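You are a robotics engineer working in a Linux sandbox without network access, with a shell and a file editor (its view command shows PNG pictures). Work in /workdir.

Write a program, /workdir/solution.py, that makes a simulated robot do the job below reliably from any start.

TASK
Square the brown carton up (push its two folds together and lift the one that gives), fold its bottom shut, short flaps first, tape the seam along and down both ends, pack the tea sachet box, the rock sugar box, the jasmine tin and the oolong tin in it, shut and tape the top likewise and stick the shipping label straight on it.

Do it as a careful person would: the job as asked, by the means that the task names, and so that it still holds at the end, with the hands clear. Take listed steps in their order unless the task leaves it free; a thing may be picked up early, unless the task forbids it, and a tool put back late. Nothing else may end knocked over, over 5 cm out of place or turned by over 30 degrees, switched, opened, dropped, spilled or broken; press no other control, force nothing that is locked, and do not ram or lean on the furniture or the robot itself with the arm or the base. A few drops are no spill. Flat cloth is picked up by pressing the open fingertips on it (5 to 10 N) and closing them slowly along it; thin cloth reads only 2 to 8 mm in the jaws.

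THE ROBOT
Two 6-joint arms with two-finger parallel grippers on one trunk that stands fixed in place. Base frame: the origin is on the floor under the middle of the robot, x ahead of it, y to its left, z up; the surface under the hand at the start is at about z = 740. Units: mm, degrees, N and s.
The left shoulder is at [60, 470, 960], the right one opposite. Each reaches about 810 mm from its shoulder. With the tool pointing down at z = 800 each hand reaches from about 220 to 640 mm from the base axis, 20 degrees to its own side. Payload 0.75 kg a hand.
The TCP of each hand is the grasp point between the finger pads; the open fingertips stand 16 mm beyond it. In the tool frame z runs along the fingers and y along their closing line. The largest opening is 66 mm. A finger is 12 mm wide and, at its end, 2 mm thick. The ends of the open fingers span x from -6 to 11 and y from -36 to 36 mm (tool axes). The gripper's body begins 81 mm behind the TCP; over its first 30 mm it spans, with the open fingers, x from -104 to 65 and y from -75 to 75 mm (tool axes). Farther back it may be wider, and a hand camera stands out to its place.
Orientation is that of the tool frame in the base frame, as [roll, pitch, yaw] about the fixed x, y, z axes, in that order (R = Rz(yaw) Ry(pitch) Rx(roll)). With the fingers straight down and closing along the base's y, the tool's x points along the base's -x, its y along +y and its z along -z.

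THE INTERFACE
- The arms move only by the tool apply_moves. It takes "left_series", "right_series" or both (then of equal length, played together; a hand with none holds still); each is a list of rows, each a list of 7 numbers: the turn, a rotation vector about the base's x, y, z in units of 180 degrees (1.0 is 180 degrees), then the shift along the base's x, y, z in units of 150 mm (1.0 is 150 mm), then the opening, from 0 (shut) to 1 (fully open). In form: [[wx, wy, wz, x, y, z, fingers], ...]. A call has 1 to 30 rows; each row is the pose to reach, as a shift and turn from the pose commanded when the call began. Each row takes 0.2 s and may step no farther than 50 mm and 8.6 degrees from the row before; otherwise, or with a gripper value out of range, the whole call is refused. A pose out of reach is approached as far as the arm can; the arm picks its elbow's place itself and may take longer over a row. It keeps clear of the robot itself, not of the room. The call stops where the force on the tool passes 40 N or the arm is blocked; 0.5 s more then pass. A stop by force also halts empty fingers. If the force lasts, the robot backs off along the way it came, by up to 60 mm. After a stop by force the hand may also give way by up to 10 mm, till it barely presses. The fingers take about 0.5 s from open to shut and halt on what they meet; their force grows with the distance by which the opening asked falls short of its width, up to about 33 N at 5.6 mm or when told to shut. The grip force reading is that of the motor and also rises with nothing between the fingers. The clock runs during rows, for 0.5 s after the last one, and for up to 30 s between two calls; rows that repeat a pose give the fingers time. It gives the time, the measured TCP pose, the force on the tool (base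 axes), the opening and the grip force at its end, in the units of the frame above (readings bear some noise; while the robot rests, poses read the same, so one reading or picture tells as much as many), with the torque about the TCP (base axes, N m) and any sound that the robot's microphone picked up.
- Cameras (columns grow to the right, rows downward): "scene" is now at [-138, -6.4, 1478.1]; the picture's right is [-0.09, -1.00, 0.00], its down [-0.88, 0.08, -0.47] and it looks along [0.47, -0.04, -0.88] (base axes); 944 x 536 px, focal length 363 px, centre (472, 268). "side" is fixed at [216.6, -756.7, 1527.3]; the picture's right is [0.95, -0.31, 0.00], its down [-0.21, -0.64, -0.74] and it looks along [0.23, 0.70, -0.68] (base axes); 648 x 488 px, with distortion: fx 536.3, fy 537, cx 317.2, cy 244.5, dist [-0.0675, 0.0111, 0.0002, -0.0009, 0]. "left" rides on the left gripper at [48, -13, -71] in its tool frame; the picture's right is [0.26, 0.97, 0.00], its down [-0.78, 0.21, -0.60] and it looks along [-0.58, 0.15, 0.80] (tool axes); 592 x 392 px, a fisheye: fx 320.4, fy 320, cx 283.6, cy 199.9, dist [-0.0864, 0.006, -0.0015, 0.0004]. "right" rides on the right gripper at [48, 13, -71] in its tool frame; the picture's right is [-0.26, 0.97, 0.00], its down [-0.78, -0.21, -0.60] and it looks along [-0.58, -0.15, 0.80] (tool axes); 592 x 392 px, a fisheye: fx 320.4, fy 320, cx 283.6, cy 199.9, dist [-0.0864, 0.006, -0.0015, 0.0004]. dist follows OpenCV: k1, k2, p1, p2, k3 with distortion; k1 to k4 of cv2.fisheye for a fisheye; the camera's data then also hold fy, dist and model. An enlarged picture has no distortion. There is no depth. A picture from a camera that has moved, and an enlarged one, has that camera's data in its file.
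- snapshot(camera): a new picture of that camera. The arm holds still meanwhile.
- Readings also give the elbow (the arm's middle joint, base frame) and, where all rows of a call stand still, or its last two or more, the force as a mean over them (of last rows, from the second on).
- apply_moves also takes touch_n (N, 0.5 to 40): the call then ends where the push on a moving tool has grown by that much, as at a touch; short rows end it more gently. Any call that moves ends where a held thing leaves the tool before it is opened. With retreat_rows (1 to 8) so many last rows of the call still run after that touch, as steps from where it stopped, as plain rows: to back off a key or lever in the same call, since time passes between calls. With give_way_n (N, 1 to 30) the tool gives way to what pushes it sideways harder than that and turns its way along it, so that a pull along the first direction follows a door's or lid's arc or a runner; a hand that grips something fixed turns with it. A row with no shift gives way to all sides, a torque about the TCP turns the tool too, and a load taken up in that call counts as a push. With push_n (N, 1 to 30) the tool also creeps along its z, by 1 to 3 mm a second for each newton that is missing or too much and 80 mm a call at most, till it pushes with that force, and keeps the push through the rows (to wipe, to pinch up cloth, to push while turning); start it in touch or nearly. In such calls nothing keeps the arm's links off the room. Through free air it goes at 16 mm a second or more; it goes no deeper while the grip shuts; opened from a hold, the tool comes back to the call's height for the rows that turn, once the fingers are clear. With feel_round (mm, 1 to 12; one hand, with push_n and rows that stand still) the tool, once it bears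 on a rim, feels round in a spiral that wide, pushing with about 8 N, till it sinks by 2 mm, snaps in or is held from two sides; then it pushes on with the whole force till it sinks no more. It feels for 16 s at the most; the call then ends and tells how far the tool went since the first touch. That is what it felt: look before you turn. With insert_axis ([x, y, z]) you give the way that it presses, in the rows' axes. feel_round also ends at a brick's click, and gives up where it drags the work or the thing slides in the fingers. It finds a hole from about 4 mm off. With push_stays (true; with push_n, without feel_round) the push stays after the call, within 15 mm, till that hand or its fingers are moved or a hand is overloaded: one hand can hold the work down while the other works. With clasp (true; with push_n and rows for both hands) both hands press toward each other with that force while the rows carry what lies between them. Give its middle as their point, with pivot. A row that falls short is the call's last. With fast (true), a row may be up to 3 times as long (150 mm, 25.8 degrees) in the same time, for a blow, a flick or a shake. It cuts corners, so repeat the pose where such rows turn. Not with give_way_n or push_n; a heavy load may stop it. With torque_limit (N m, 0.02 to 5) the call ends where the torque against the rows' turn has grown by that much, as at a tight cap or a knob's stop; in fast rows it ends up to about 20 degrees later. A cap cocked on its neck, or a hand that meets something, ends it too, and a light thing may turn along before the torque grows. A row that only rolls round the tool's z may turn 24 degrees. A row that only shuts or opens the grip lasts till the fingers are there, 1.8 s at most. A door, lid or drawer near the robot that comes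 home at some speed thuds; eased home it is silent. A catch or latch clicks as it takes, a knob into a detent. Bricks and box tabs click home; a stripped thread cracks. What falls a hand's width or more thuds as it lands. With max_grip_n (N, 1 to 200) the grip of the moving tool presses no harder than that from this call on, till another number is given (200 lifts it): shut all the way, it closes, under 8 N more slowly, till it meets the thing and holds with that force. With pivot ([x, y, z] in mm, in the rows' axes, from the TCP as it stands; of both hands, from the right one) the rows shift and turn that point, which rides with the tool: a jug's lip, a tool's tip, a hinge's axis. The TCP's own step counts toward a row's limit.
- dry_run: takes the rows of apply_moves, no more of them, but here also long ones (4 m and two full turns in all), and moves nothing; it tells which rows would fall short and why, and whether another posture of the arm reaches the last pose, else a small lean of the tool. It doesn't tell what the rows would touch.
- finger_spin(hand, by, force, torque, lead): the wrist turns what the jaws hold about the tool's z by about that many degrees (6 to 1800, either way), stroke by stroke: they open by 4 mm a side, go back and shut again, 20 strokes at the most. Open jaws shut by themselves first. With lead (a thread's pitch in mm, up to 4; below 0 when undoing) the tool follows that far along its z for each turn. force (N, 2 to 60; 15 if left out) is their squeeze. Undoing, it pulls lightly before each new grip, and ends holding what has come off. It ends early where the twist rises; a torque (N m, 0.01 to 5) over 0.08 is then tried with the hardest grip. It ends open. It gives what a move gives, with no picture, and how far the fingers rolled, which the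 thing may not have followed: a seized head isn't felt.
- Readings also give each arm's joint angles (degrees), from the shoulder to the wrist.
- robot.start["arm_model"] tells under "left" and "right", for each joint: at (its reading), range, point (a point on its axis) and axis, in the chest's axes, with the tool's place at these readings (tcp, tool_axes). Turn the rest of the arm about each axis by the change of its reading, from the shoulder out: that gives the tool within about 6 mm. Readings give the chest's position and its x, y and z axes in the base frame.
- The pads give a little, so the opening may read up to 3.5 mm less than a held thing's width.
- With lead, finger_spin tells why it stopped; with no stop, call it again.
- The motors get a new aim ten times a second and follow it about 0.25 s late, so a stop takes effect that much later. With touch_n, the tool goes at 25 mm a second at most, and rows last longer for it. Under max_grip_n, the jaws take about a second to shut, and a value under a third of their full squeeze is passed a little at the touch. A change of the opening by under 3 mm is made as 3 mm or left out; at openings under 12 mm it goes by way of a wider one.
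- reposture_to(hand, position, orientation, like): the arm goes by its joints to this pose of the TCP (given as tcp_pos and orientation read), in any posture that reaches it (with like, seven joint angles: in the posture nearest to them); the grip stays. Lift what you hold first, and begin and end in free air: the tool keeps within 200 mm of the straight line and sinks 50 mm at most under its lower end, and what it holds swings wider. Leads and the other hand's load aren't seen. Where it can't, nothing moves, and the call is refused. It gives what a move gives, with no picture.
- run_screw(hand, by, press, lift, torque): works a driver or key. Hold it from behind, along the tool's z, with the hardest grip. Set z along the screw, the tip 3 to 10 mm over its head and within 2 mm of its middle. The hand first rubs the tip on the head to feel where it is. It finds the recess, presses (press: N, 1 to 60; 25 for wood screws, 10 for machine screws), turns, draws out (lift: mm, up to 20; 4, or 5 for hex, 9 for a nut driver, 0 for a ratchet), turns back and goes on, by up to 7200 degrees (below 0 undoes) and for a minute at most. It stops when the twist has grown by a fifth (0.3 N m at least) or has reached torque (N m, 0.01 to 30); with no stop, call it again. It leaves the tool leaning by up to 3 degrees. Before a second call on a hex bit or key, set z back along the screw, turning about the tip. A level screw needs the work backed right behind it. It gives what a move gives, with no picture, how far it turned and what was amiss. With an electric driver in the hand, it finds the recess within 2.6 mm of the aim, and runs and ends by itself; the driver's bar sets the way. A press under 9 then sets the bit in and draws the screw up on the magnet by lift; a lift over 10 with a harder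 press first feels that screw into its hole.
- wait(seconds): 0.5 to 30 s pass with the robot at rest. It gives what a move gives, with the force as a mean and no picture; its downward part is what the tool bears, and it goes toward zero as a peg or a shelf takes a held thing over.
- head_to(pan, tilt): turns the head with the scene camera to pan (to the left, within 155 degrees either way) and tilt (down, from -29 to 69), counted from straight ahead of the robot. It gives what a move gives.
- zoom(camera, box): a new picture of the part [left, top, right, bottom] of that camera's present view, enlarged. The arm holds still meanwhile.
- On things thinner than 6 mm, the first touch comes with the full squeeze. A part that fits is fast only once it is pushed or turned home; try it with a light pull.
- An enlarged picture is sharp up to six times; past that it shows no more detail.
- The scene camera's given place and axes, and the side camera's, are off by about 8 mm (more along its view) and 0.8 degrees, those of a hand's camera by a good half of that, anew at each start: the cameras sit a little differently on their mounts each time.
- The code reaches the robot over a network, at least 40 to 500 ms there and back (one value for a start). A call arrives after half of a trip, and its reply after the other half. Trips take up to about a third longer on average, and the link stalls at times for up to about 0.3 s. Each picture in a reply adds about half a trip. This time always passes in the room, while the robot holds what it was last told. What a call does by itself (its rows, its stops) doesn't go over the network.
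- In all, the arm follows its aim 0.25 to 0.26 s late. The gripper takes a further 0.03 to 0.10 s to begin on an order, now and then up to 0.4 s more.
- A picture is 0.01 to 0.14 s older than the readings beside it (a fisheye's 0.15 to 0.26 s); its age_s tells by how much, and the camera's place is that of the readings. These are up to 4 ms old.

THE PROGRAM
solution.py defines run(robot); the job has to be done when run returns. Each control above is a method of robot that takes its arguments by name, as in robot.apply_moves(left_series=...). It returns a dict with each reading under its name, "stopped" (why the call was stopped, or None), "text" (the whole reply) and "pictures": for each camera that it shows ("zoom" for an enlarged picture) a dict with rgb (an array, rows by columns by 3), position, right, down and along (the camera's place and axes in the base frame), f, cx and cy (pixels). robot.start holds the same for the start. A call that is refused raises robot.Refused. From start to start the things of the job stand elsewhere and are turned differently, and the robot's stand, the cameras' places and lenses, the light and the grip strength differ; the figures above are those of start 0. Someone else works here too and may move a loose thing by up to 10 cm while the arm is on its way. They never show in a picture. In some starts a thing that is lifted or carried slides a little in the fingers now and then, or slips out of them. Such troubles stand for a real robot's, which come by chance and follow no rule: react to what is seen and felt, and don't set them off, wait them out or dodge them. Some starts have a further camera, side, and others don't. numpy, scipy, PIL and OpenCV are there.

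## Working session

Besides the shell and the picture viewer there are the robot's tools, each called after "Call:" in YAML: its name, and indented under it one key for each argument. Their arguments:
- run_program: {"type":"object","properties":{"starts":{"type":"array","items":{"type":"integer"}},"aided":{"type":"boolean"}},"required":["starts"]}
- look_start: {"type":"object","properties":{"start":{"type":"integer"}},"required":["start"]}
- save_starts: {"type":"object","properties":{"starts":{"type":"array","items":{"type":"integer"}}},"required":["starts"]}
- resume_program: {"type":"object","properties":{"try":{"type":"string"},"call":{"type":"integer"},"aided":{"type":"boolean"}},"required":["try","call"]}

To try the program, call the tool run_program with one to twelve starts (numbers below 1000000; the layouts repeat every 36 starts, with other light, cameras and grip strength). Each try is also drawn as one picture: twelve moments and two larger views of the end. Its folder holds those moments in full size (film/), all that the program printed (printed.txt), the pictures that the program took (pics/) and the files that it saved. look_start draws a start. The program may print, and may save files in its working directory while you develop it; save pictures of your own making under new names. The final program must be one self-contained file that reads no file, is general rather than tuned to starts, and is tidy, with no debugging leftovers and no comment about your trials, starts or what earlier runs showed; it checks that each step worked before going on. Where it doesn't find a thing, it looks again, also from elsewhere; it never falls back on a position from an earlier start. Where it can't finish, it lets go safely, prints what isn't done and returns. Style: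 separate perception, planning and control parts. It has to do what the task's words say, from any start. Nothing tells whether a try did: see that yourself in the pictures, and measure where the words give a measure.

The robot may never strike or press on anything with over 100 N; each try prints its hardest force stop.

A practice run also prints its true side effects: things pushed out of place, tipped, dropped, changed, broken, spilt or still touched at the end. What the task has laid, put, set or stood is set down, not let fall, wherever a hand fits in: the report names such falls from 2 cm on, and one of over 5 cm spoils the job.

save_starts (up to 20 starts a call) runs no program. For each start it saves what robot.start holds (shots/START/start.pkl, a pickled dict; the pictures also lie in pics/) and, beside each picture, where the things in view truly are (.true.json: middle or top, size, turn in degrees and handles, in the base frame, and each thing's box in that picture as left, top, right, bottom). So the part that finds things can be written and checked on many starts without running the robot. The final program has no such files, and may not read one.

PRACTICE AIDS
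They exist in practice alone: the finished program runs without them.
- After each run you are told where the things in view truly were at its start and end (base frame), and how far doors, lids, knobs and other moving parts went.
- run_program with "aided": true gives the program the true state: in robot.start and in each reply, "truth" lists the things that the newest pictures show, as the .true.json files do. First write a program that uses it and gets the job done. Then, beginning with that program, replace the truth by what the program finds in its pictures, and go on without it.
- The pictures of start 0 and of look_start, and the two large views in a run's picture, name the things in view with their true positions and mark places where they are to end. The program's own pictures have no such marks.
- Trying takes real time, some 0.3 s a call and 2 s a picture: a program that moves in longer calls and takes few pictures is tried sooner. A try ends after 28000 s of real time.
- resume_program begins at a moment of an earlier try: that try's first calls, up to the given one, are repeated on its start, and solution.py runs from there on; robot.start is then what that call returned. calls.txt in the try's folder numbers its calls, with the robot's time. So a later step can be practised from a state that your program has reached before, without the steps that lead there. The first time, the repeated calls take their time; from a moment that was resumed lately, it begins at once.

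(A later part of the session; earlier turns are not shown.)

Call:
run_program:
  starts: [0]
  aided: true

```text
start 0: the program ran to its end; ended at 8 s after 10 calls; force stops 0; side effects: none; picture: runs/003_start0/film.png
truly, at the start (base frame, mm): brown carton middle [457.0, -105.0, 742.0], turned -92.0 degrees; tea sachet box middle [507.0, 210.0, 761.0], turned 70.0 degrees; brown carton inside top [412.0, -104.0, 818.0], turned -92.0 degrees; rock sugar box middle [637.0, 204.0, 758.0], turned 159.0 degrees; jasmine tin middle [385.0, 105.0, 761.0], turned -63.0 degrees; oolong tin middle [354.0, 281.0, 761.0], turned 170.0 degrees; shipping label middle [585.0, -450.0, 815.0], turned -90.0 degrees; brown carton back bottom flap middle [363.0, -252.0, 751.0], turned to 0.0 degrees (shut 90.0, open 0.0); brown carton back wall middle [452.0, -255.0, 751.0], turned to 178.0 degrees (shut 90.0, open 0.0); brown carton right bottom flap middle [366.0, -288.0, 744.0], turned to -0.0 degrees (shut 90.0, open 0.0); brown carton front bottom flap middle [368.0, -103.0, 742.0], turned to 0.0 degrees (shut 90.0, open 0.0); brown carton right wall middle [451.0, -290.0, 744.0], turned to 2.0 degrees (shut 90.0, open 0.0); brown carton left bottom flap middle [373.0, -68.0, 748.0], turned to 0.0 degrees (shut 90.0, open 0.0); brown carton left wall middle [458.0, -70.0, 748.0], turned to 2.0 degrees (shut 90.0, open 0.0); brown carton back top flap middle [541.0, -258.0, 751.0], turned to 0.0 degrees (shut 90.0, open 0.0); brown carton right top flap middle [536.0, -293.0, 744.0], turned to -0.0 degrees (shut 90.0, open 0.0)
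truly, at the end (base frame, mm): brown carton middle [457.0, -105.0, 742.0], turned -92.0 degrees; tea sachet box middle [507.0, 210.0, 761.0], turned 70.0 degrees; brown carton inside top [412.0, -104.0, 818.0], turned -92.0 degrees; rock sugar box middle [637.0, 204.0, 758.0], turned 159.0 degrees; jasmine tin middle [385.0, 105.0, 761.0], turned -63.0 degrees; oolong tin middle [354.0, 281.0, 761.0], turned 170.0 degrees; shipping label middle [585.0, -450.0, 815.0], turned -90.0 degrees; brown carton back bottom flap middle [363.0, -252.0, 751.0], turned to 0.0 degrees (shut 90.0, open 0.0); brown carton back wall middle [452.0, -255.0, 751.0], turned to 178.0 degrees (shut 90.0, open 0.0); brown carton right bottom flap middle [366.0, -288.0, 744.0], turned to -0.0 degrees (shut 90.0, open 0.0); brown carton front bottom flap middle [368.0, -103.0, 742.0], turned to 0.0 degrees (shut 90.0, open 0.0); brown carton right wall middle [451.0, -290.0, 744.0], turned to 2.0 degrees (shut 90.0, open 0.0); brown carton left bottom flap middle [373.0, -68.0, 748.0], turned to 0.0 degrees (shut 90.0, open 0.0); brown carton left wall middle [458.0, -70.0, 748.0], turned to 2.0 degrees (shut 90.0, open 0.0); brown carton back top flap middle [541.0, -258.0, 751.0], turned to 0.0 degrees (shut 90.0, open 0.0); brown carton right top flap middle [536.0, -293.0, 744.0], turned to -0.0 degrees (shut 90.0, open 0.0)
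truly, parts that move: brown carton back bottom flap turns from 90 (shut) to 0 (open) degrees: 0 at the start, 0 to 0 on the way, 0 at the end; brown carton back wall turns from 90 (shut) to 0 (open) degrees: 178 at the start, 178 to 178 on the way, 178 at the end; brown carton right bottom flap turns from 90 (shut) to 0 (open) degrees: -0 at the start, -0 to -0 on the way, -0 at the end; brown carton front bottom flap turns from 90 (shut) to 0 (open) degrees: 0 at the start, 0 to 0 on the way, 0 at the end; brown carton right wall turns from 90 (shut) to 0 (open) degrees: 2 at the start, 2 to 2 on the way, 2 at the end; brown carton left bottom flap turns from 90 (shut) to 0 (open) degrees: 0 at the start, 0 to 0 on the way, 0 at the end; brown carton left wall turns from 90 (shut) to 0 (open) degrees: 2 at the start, 2 to 2 on the way, 2 at the end; brown carton back top flap turns from 90 (shut) to 0 (open) degrees: 0 at the start, 0 to 0 on the way, 0 at the end
58.0], 'size': [95.0, 50.0, 36.0], 'yaw': 159.0, 'tilt': 0, 'foot_top_z': [740.0, 776.0]}, {'name': 'jasmine tin', 'centre': [385.0, 105.0, 761.0], 'size': [55.0, 55.0, 42.0], 'yaw': -63.0, 'tilt': 0, 'foot_top_z': [740.0, 782.0]}, {'name': 'oolong tin', 'centre': [354.0, 281.0, 761.0], 'size': [55.0, 55.0, 42.0], 'yaw': 170.0, 'tilt': 0, 'foot_top_z': [740.0, 782.0]}, {'name': 'shipping label', 'centre': [585.0, -450.0, 815.0], 'size': [76.0, 114.0, 0.0], 'yaw': -90.0, 'tilt': 0, 'foot_top_z': [814.0, 816.0]}, {'name': 'brown carton back bottom flap', 'centre': [363.0, -252.0, 751.0], 'handles': [[333.0, -287.0, 751.0]], 'moves': 'turns', 'axis': [-0.03, -1.0, 0.0], 'pivot': [402.0, -254.0, 751.0], 'now': 0.0, 'shut_open': [90.0, 0.0]}, {'name': 'brown carton back wall', 'centre': [452.0, -255.0, 751.0], 'moves':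 'turns', 'axis': [-1.0, 0.03, 0.0], 'pivot': [449.0, -365.0, 749.0], 'now': 178.0, 'shut_open': [90.0, 0.0]}, {'name': 'brown carton right bottom flap', 'centre': [366.0, -288.0, 744.0], 'handles': [[337.0, -263.0, 744.0]], 'moves': 'turns', 'axis': [0.03, 1.0, -0.03], 'pivot': [404.0, -289.0, 744.0], 'now': -0.0, 'shut_open': [90.0, 0.0]}, {'name': 'brown carton front bottom flap', 'centre': [368.0, -103.0, 742.0], 'handles': [[339.0, -66.0, 742.0]], 'moves': 'turns', 'axis': [0.03, 1.0, 0.0], 'pivot': [406.0, -104.0, 742.0], 'now': 0.0, 'shut_open': [90.0, 0.0]}, {'name': 'brown carton right wall', 'centre': [451.0, -290.0, 744.0], 'moves': 'turns', 'axis': [-1.0, 0.03, 0.0], 'pivot': [453.0, -215.0, 743.0], 'now': 2.0, 'shut_open': [90.0, 0.0]}, {'name': 'brown carton left bottom flap', 'centre': [373.0, -68.0, 748.0], 'handles': [[342.0, -91.0, 749.0]], 'moves': 'turns', 'axis': [-0.03, -1.0, 0.03], 'pivot': [411.0, -69.0, 748.0], 'now': 0.0, 'shut_open': [90.0, 0.0]}, {'name': 'brown carton left wall', 'centre': [458.0, -70.0, 748.0], 'moves': 'turns', 'axis': [-1.0, 0.03, 0.0], 'pivot': [456.0, -145.0, 749.0], 'now': 2.0, 'shut_open': [90.0, 0.0]}, {'name': 'brown carton back top flap', 'centre': [541.0, -258.0, 751.0], 'handles': [[571.0, -259.0, 751.0]], 'moves': 'turns', 'axis': [0.03, 1.0, 0.0], 'pivot': [503.0, -257.0, 751.0], 'now': 0.0, 'shut_open': [90.0, 0.0]}, {'name': 'brown carton right top flap', 'centre': [536.0, -293.0, 744.0], 'handles': [[566.0, -294.0, 744.0]], 'moves': 'turns', 'axis': [-0.03, -1.0, 0.03], 'pivot': [498.0, -292.0, 744.0], 'now': -0.0, 'shut_open': [90.0, 0.0]}], 'pictures': {}}
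taken dict_keys(['scene'])
```

```bash
cd /workdir; ls -R runs/003_start0; cut -c1-400 runs/003_start0/printed.txt | head -90; cat runs/003_start0/calls.txt
```

```text
runs/003_start0:
calls.txt
card.png
card_side.png
carton.png
carton_side.png
film
film.png
label_side.png
pics
printed.txt
solution.py
tools.png

runs/003_start0/film:
00_0s.png
01_0s.png
02_6s.png
03_6s.png
04_6s.png
05_6s.png
06_8s.png
07_8s.png
08_8s.png
09_8s.png
10_8s.png
11_8s.png

runs/003_start0/pics:
000_left.json
000_left.png
000_right.json
000_right.png
000_scene.json
000_scene.png
000_side.json
000_side.png
001_zoom.json
001_zoom.png
002_zoom.json
002_zoom.png
003_zoom.json
003_zoom.png
004_zoom.json
004_zoom.png
005_zoom.json
005_zoom.png
006_zoom.json
006_zoom.png
011_scene.json
011_scene.png
card {'position': array([-138. ,   -6.4, 1478.1]), 'right': array([-0.0928, -0.9957,  0.    ]), 'down': array([-0.8788,  0.0819, -0.47  ]), 'along': array([ 0.468 , -0.0436, -0.8827]), 'f': 1342.3, 'cx': 460.9, 'cy': 990.7, 'age_s': 0.039, 'rgb': (536, 944, 3)}
tools {'position': array([-138. ,   -6.4, 1478.1]), 'right': array([-0.0928, -0.9957,  0.    ]), 'down': array([-0.8788,  0.0819, -0.47  ]), 'along': array([ 0.468 , -0.0436, -0.8827]), 'f': 1390.3, 'cx': -228.6, 'cy': 643.2, 'age_s': 0.03, 'rgb': (536, 944, 3)}
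carton {'position': array([-138. ,   -6.4, 1478.1]), 'right': array([-0.0928, -0.9957,  0.    ]), 'down': array([-0.8788,  0.0819, -0.47  ]), 'along': array([ 0.468 , -0.0436, -0.8827]), 'f': 1853.7, 'cx': 214.2, 'cy': 602.4, 'age_s': 0.015, 'rgb': (536, 944, 3)}
card_side {'position': array([ 216.6, -756.7, 1527.3]), 'right': array([ 0.9496, -0.3135,  0.    ]), 'down': array([-0.2119, -0.6419, -0.737 ]), 'along': array([ 0.231 ,  0.6998, -0.6759]), 'f': 980.2, 'cx': 12.0, 'cy': 290.1, 'age_s': 0.019, 'rgb': (488, 648, 3)}
label_side {'position': array([ 216.6, -756.7, 1527.3]), 'right': array([ 0.9496, -0.3135,  0.    ]), 'down': array([-0.2119, -0.6419, -0.737 ]), 'along': array([ 0.231 ,  0.6998, -0.6759]), 'f': 2071.6, 'cx': -400.0, 'cy': -484.3, 'age_s': 0.03, 'rgb': (488, 648, 3)}
carton_side {'position': array([ 216.6, -756.7, 1527.3]), 'right': array([ 0.9496, -0.3135,  0.    ]), 'down': array([-0.2119, -0.6419, -0.737 ]), 'along': array([ 0.231 ,  0.6998, -0.6759]), 'f': 1228.4, 'cx': 258.6, 'cy': 10.3, 'age_s': 0.029, 'rgb': (488, 648, 3)}
['Refused', '__class__', '__delattr__', '__dict__', '__dir__', '__doc__', '__eq__', '__firstlineno__', '__format__', '__ge__', '__getattr__', '__getattribute__', '__getstate__', '__gt__', '__hash__', '__init__', '__init_subclass__', '__le__', '__lt__', '__module__', '__ne__', '__new__', '__reduce__', '__reduce_ex__', '__repr__', '__setattr__', '__sizeof__', '__static_attributes__', '__str__', '__s
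time_s: 5.8
left_tcp_pos: [377.0, 182.2, 998.4]
left_orientation: [179.4, -0.4, 180.0]
left_contact_force: [-1.3, 2.0, -0.9]
left_moment: [-0.02, -0.08, 0.01]
left_gripper_width: 65.9
left_gripper_force: 0.1
left_joint angles: [42.3, 14.5, 0.0, 82.6, -0.1, 83.5, 42.2]
left_elbow: [158.0, 380.9, 1235.0]
right_tcp_pos: [365.0, -204.6, 1021.2]
right_orientation: [-179.6, -0.4, -179.9]
right_contact_force: [0.8, -1.1, 0.1]
right_moment: [0.01, -0.05, -0.01]
right_gripper_width: 65.9
right_gripper_force: 0.0
right_joint angles: [41.0, 9.4, 0.0, 85.5, 0.0, 85.8, 40.9]
right_elbow: [140.9, -398.9, 1246.0]
chest position: [0.0, -0.1, 959.8]
chest axes: [[1.0, 0.0, 0.0], [0.0, 1.0, 0.0], [0.0, 0.0, 1.0]]
head pan, tilt: [-20.0, 45.0] dict_keys([])
time_s: 6.9
left_tcp_pos: [376.8, 182.4, 1008.9]
left_orientation: [179.1, -0.8, -180.0]
left_contact_force: [-1.5, 1.3, -2.6]
left_moment: [-0.06, -0.1, 0.01]
left_gripper_width: 65.9
left_gripper_force: 0.1
left_joint angles: [42.3, 14.6, 0.0, 80.6, -0.1, 86.1, 42.2]
left_elbow: [158.0, 380.0, 1235.1]
right_tcp_pos: [365.0, -204.6, 1021.2]
right_orientation: [-179.6, -0.5, -179.9]
right_contact_force: [-0.3, -0.3, 0.9]
right_moment: [0.03, -0.03, -0.01]
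right_gripper_width: 65.9
right_gripper_force: 0.0
right_joint angles: [41.0, 9.4, 0.0, 85.5, 0.0, 85.8, 40.9]
right_elbow: [140.9, -398.9, 1246.0]
left joints allow a turn about the tool's z of: [210.0, -130.0]
chest position: [0.0, -0.1, 959.8]
chest axes: [[1.0, 0.0, 0.0], [0.0, 1.0, 0.0], [0.0, 0.0, 1.0]]
head pan, tilt: [-20.0, 45.0] dict_keys([])
dict_keys(['stopped', 'text', 'time_s', 'left_tcp_pos', 'left_orientation', 'left_contact_force', 'left_moment', 'left_gripper_width', 'left_gripper_force', 'left_joint angles', 'left_elbow', 'right_tcp_pos', 'right_orientation', 'right_contact_force', 'right_moment', 'right_gripper_width', 'right_gripper_force', 'right_joint angles', 'right_elbow', "left joints allow a turn about the tool's z of"
{'stopped': None, 'text': 'every row is in reach', 'every row is in reach': '', 'truth': [{'name': 'brown carton', 'centre': [457.0, -105.0, 742.0], 'size': [220.0, 101.0, 4.0], 'yaw': -92.0, 'tilt': 0, 'foot_top_z': [740.0, 743.0]}, {'name': 'tea sachet box', 'centre': [507.0, 210.0, 761.0], 'size': [110.0, 55.0, 42.0], 'yaw': 70.0, 'tilt': 0, 'foot_top_z': [740.0, 782.0]}, {'name': 'brown carton
taken dict_keys(['scene'])
1 0.3 s zoom
2 1.1 s zoom
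3 1.8 s zoom
4 2.5 s zoom
5 3.2 s zoom
6 3.9 s zoom
7 5.8 s head_to
8 6.9 s apply_moves
9 7.3 s dry_run
10 7.8 s snapshot
```

View /workdir/runs/003_start0/card.png

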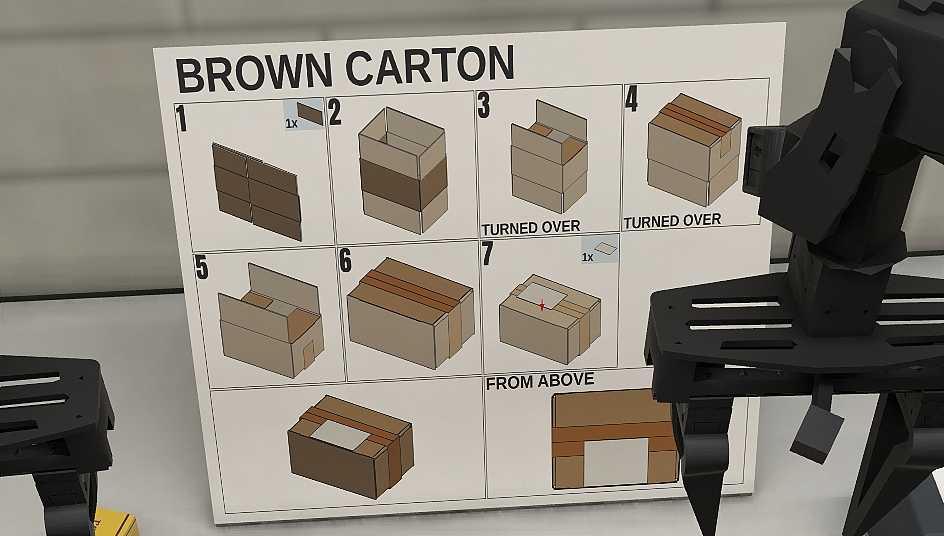

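View /workdir/runs/003_start0/tools.png

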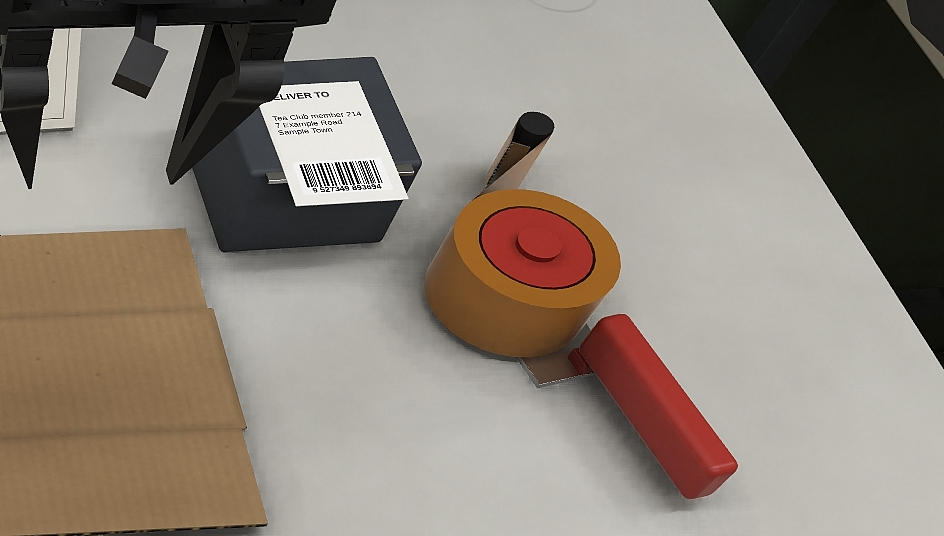

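View /workdir/runs/003_start0/carton.png

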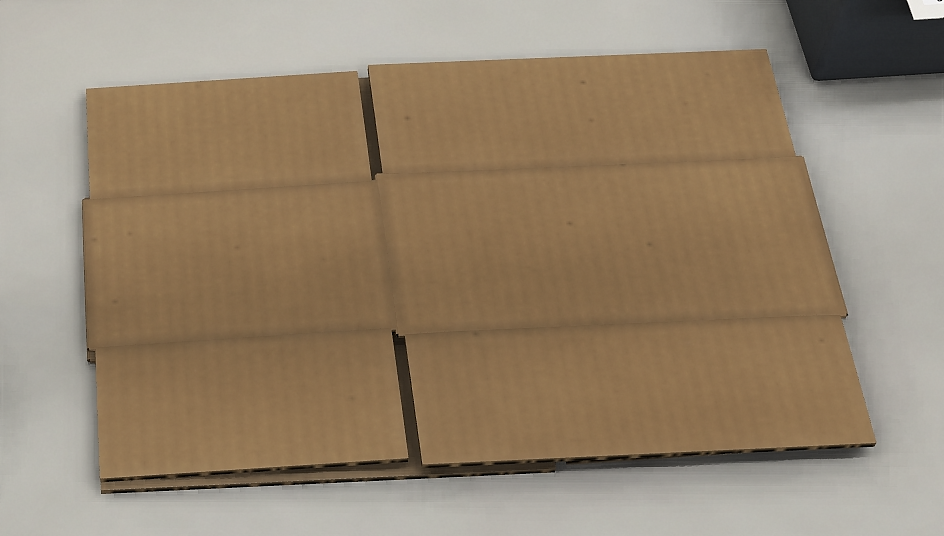

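View /workdir/runs/003_start0/film.png

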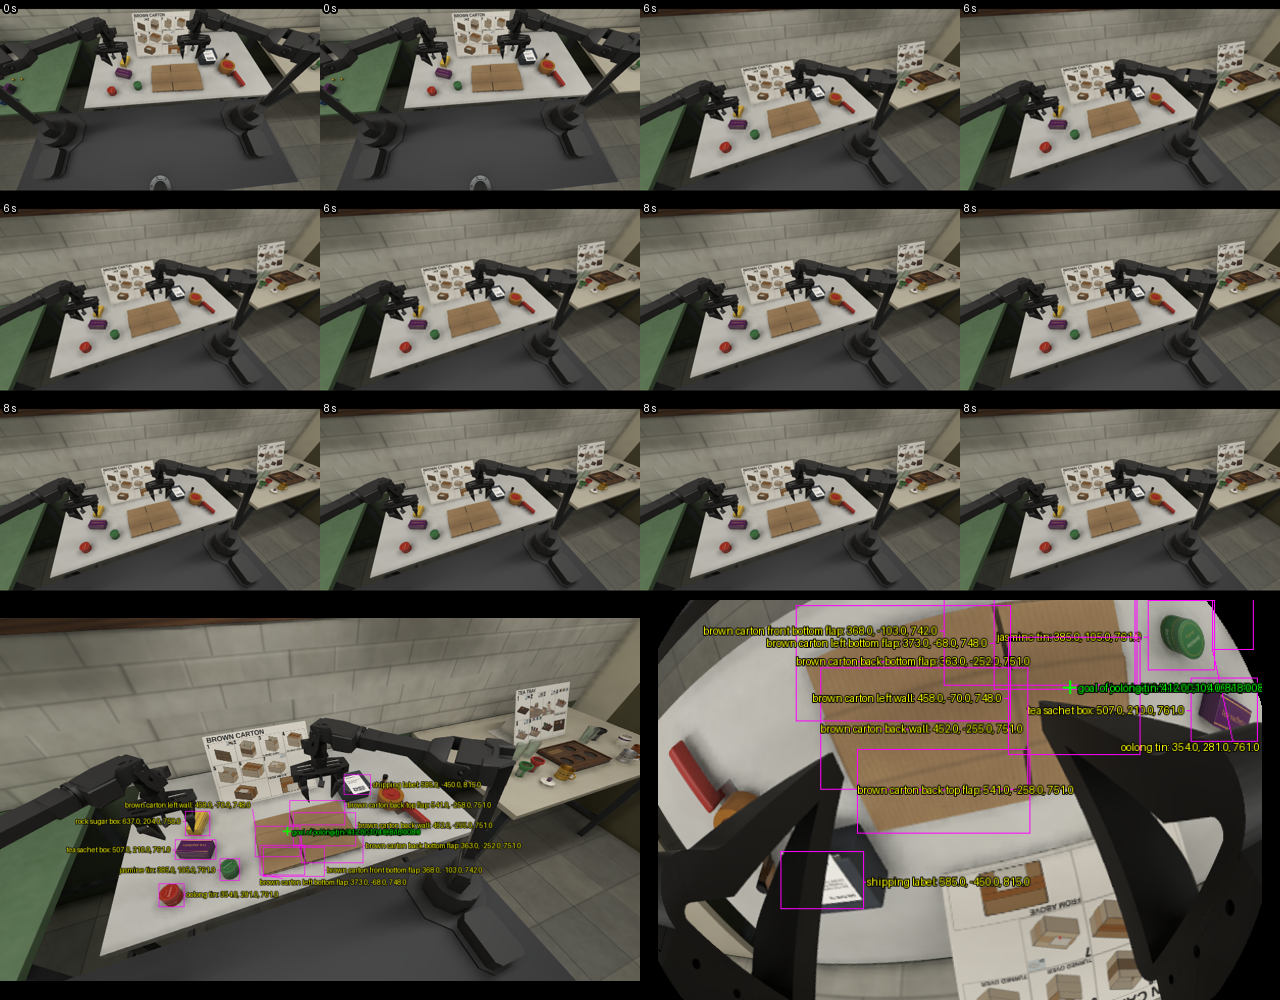

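```bash
cd /workdir; mkdir -p tmp; python3 - << 'EOF'
import cv2, numpy as np
for k in range(3):
    ims=[]
    for s in range(12*k,12*k+12):
        im=cv2.imread(f'shots/{s}/pics/000_scene.png')
        im=im[0:330,170:830].copy()
        cv2.putText(im,str(s),(5,25),0,0.9,(0,255,255),2)
        ims.append(im)
    M=np.vstack([np.hstack(ims[i*3:i*3+3]) for i in range(4)])
    cv2.imwrite(f'tmp/m{k}.png',M)
EOF
```

```text
(no output)
```

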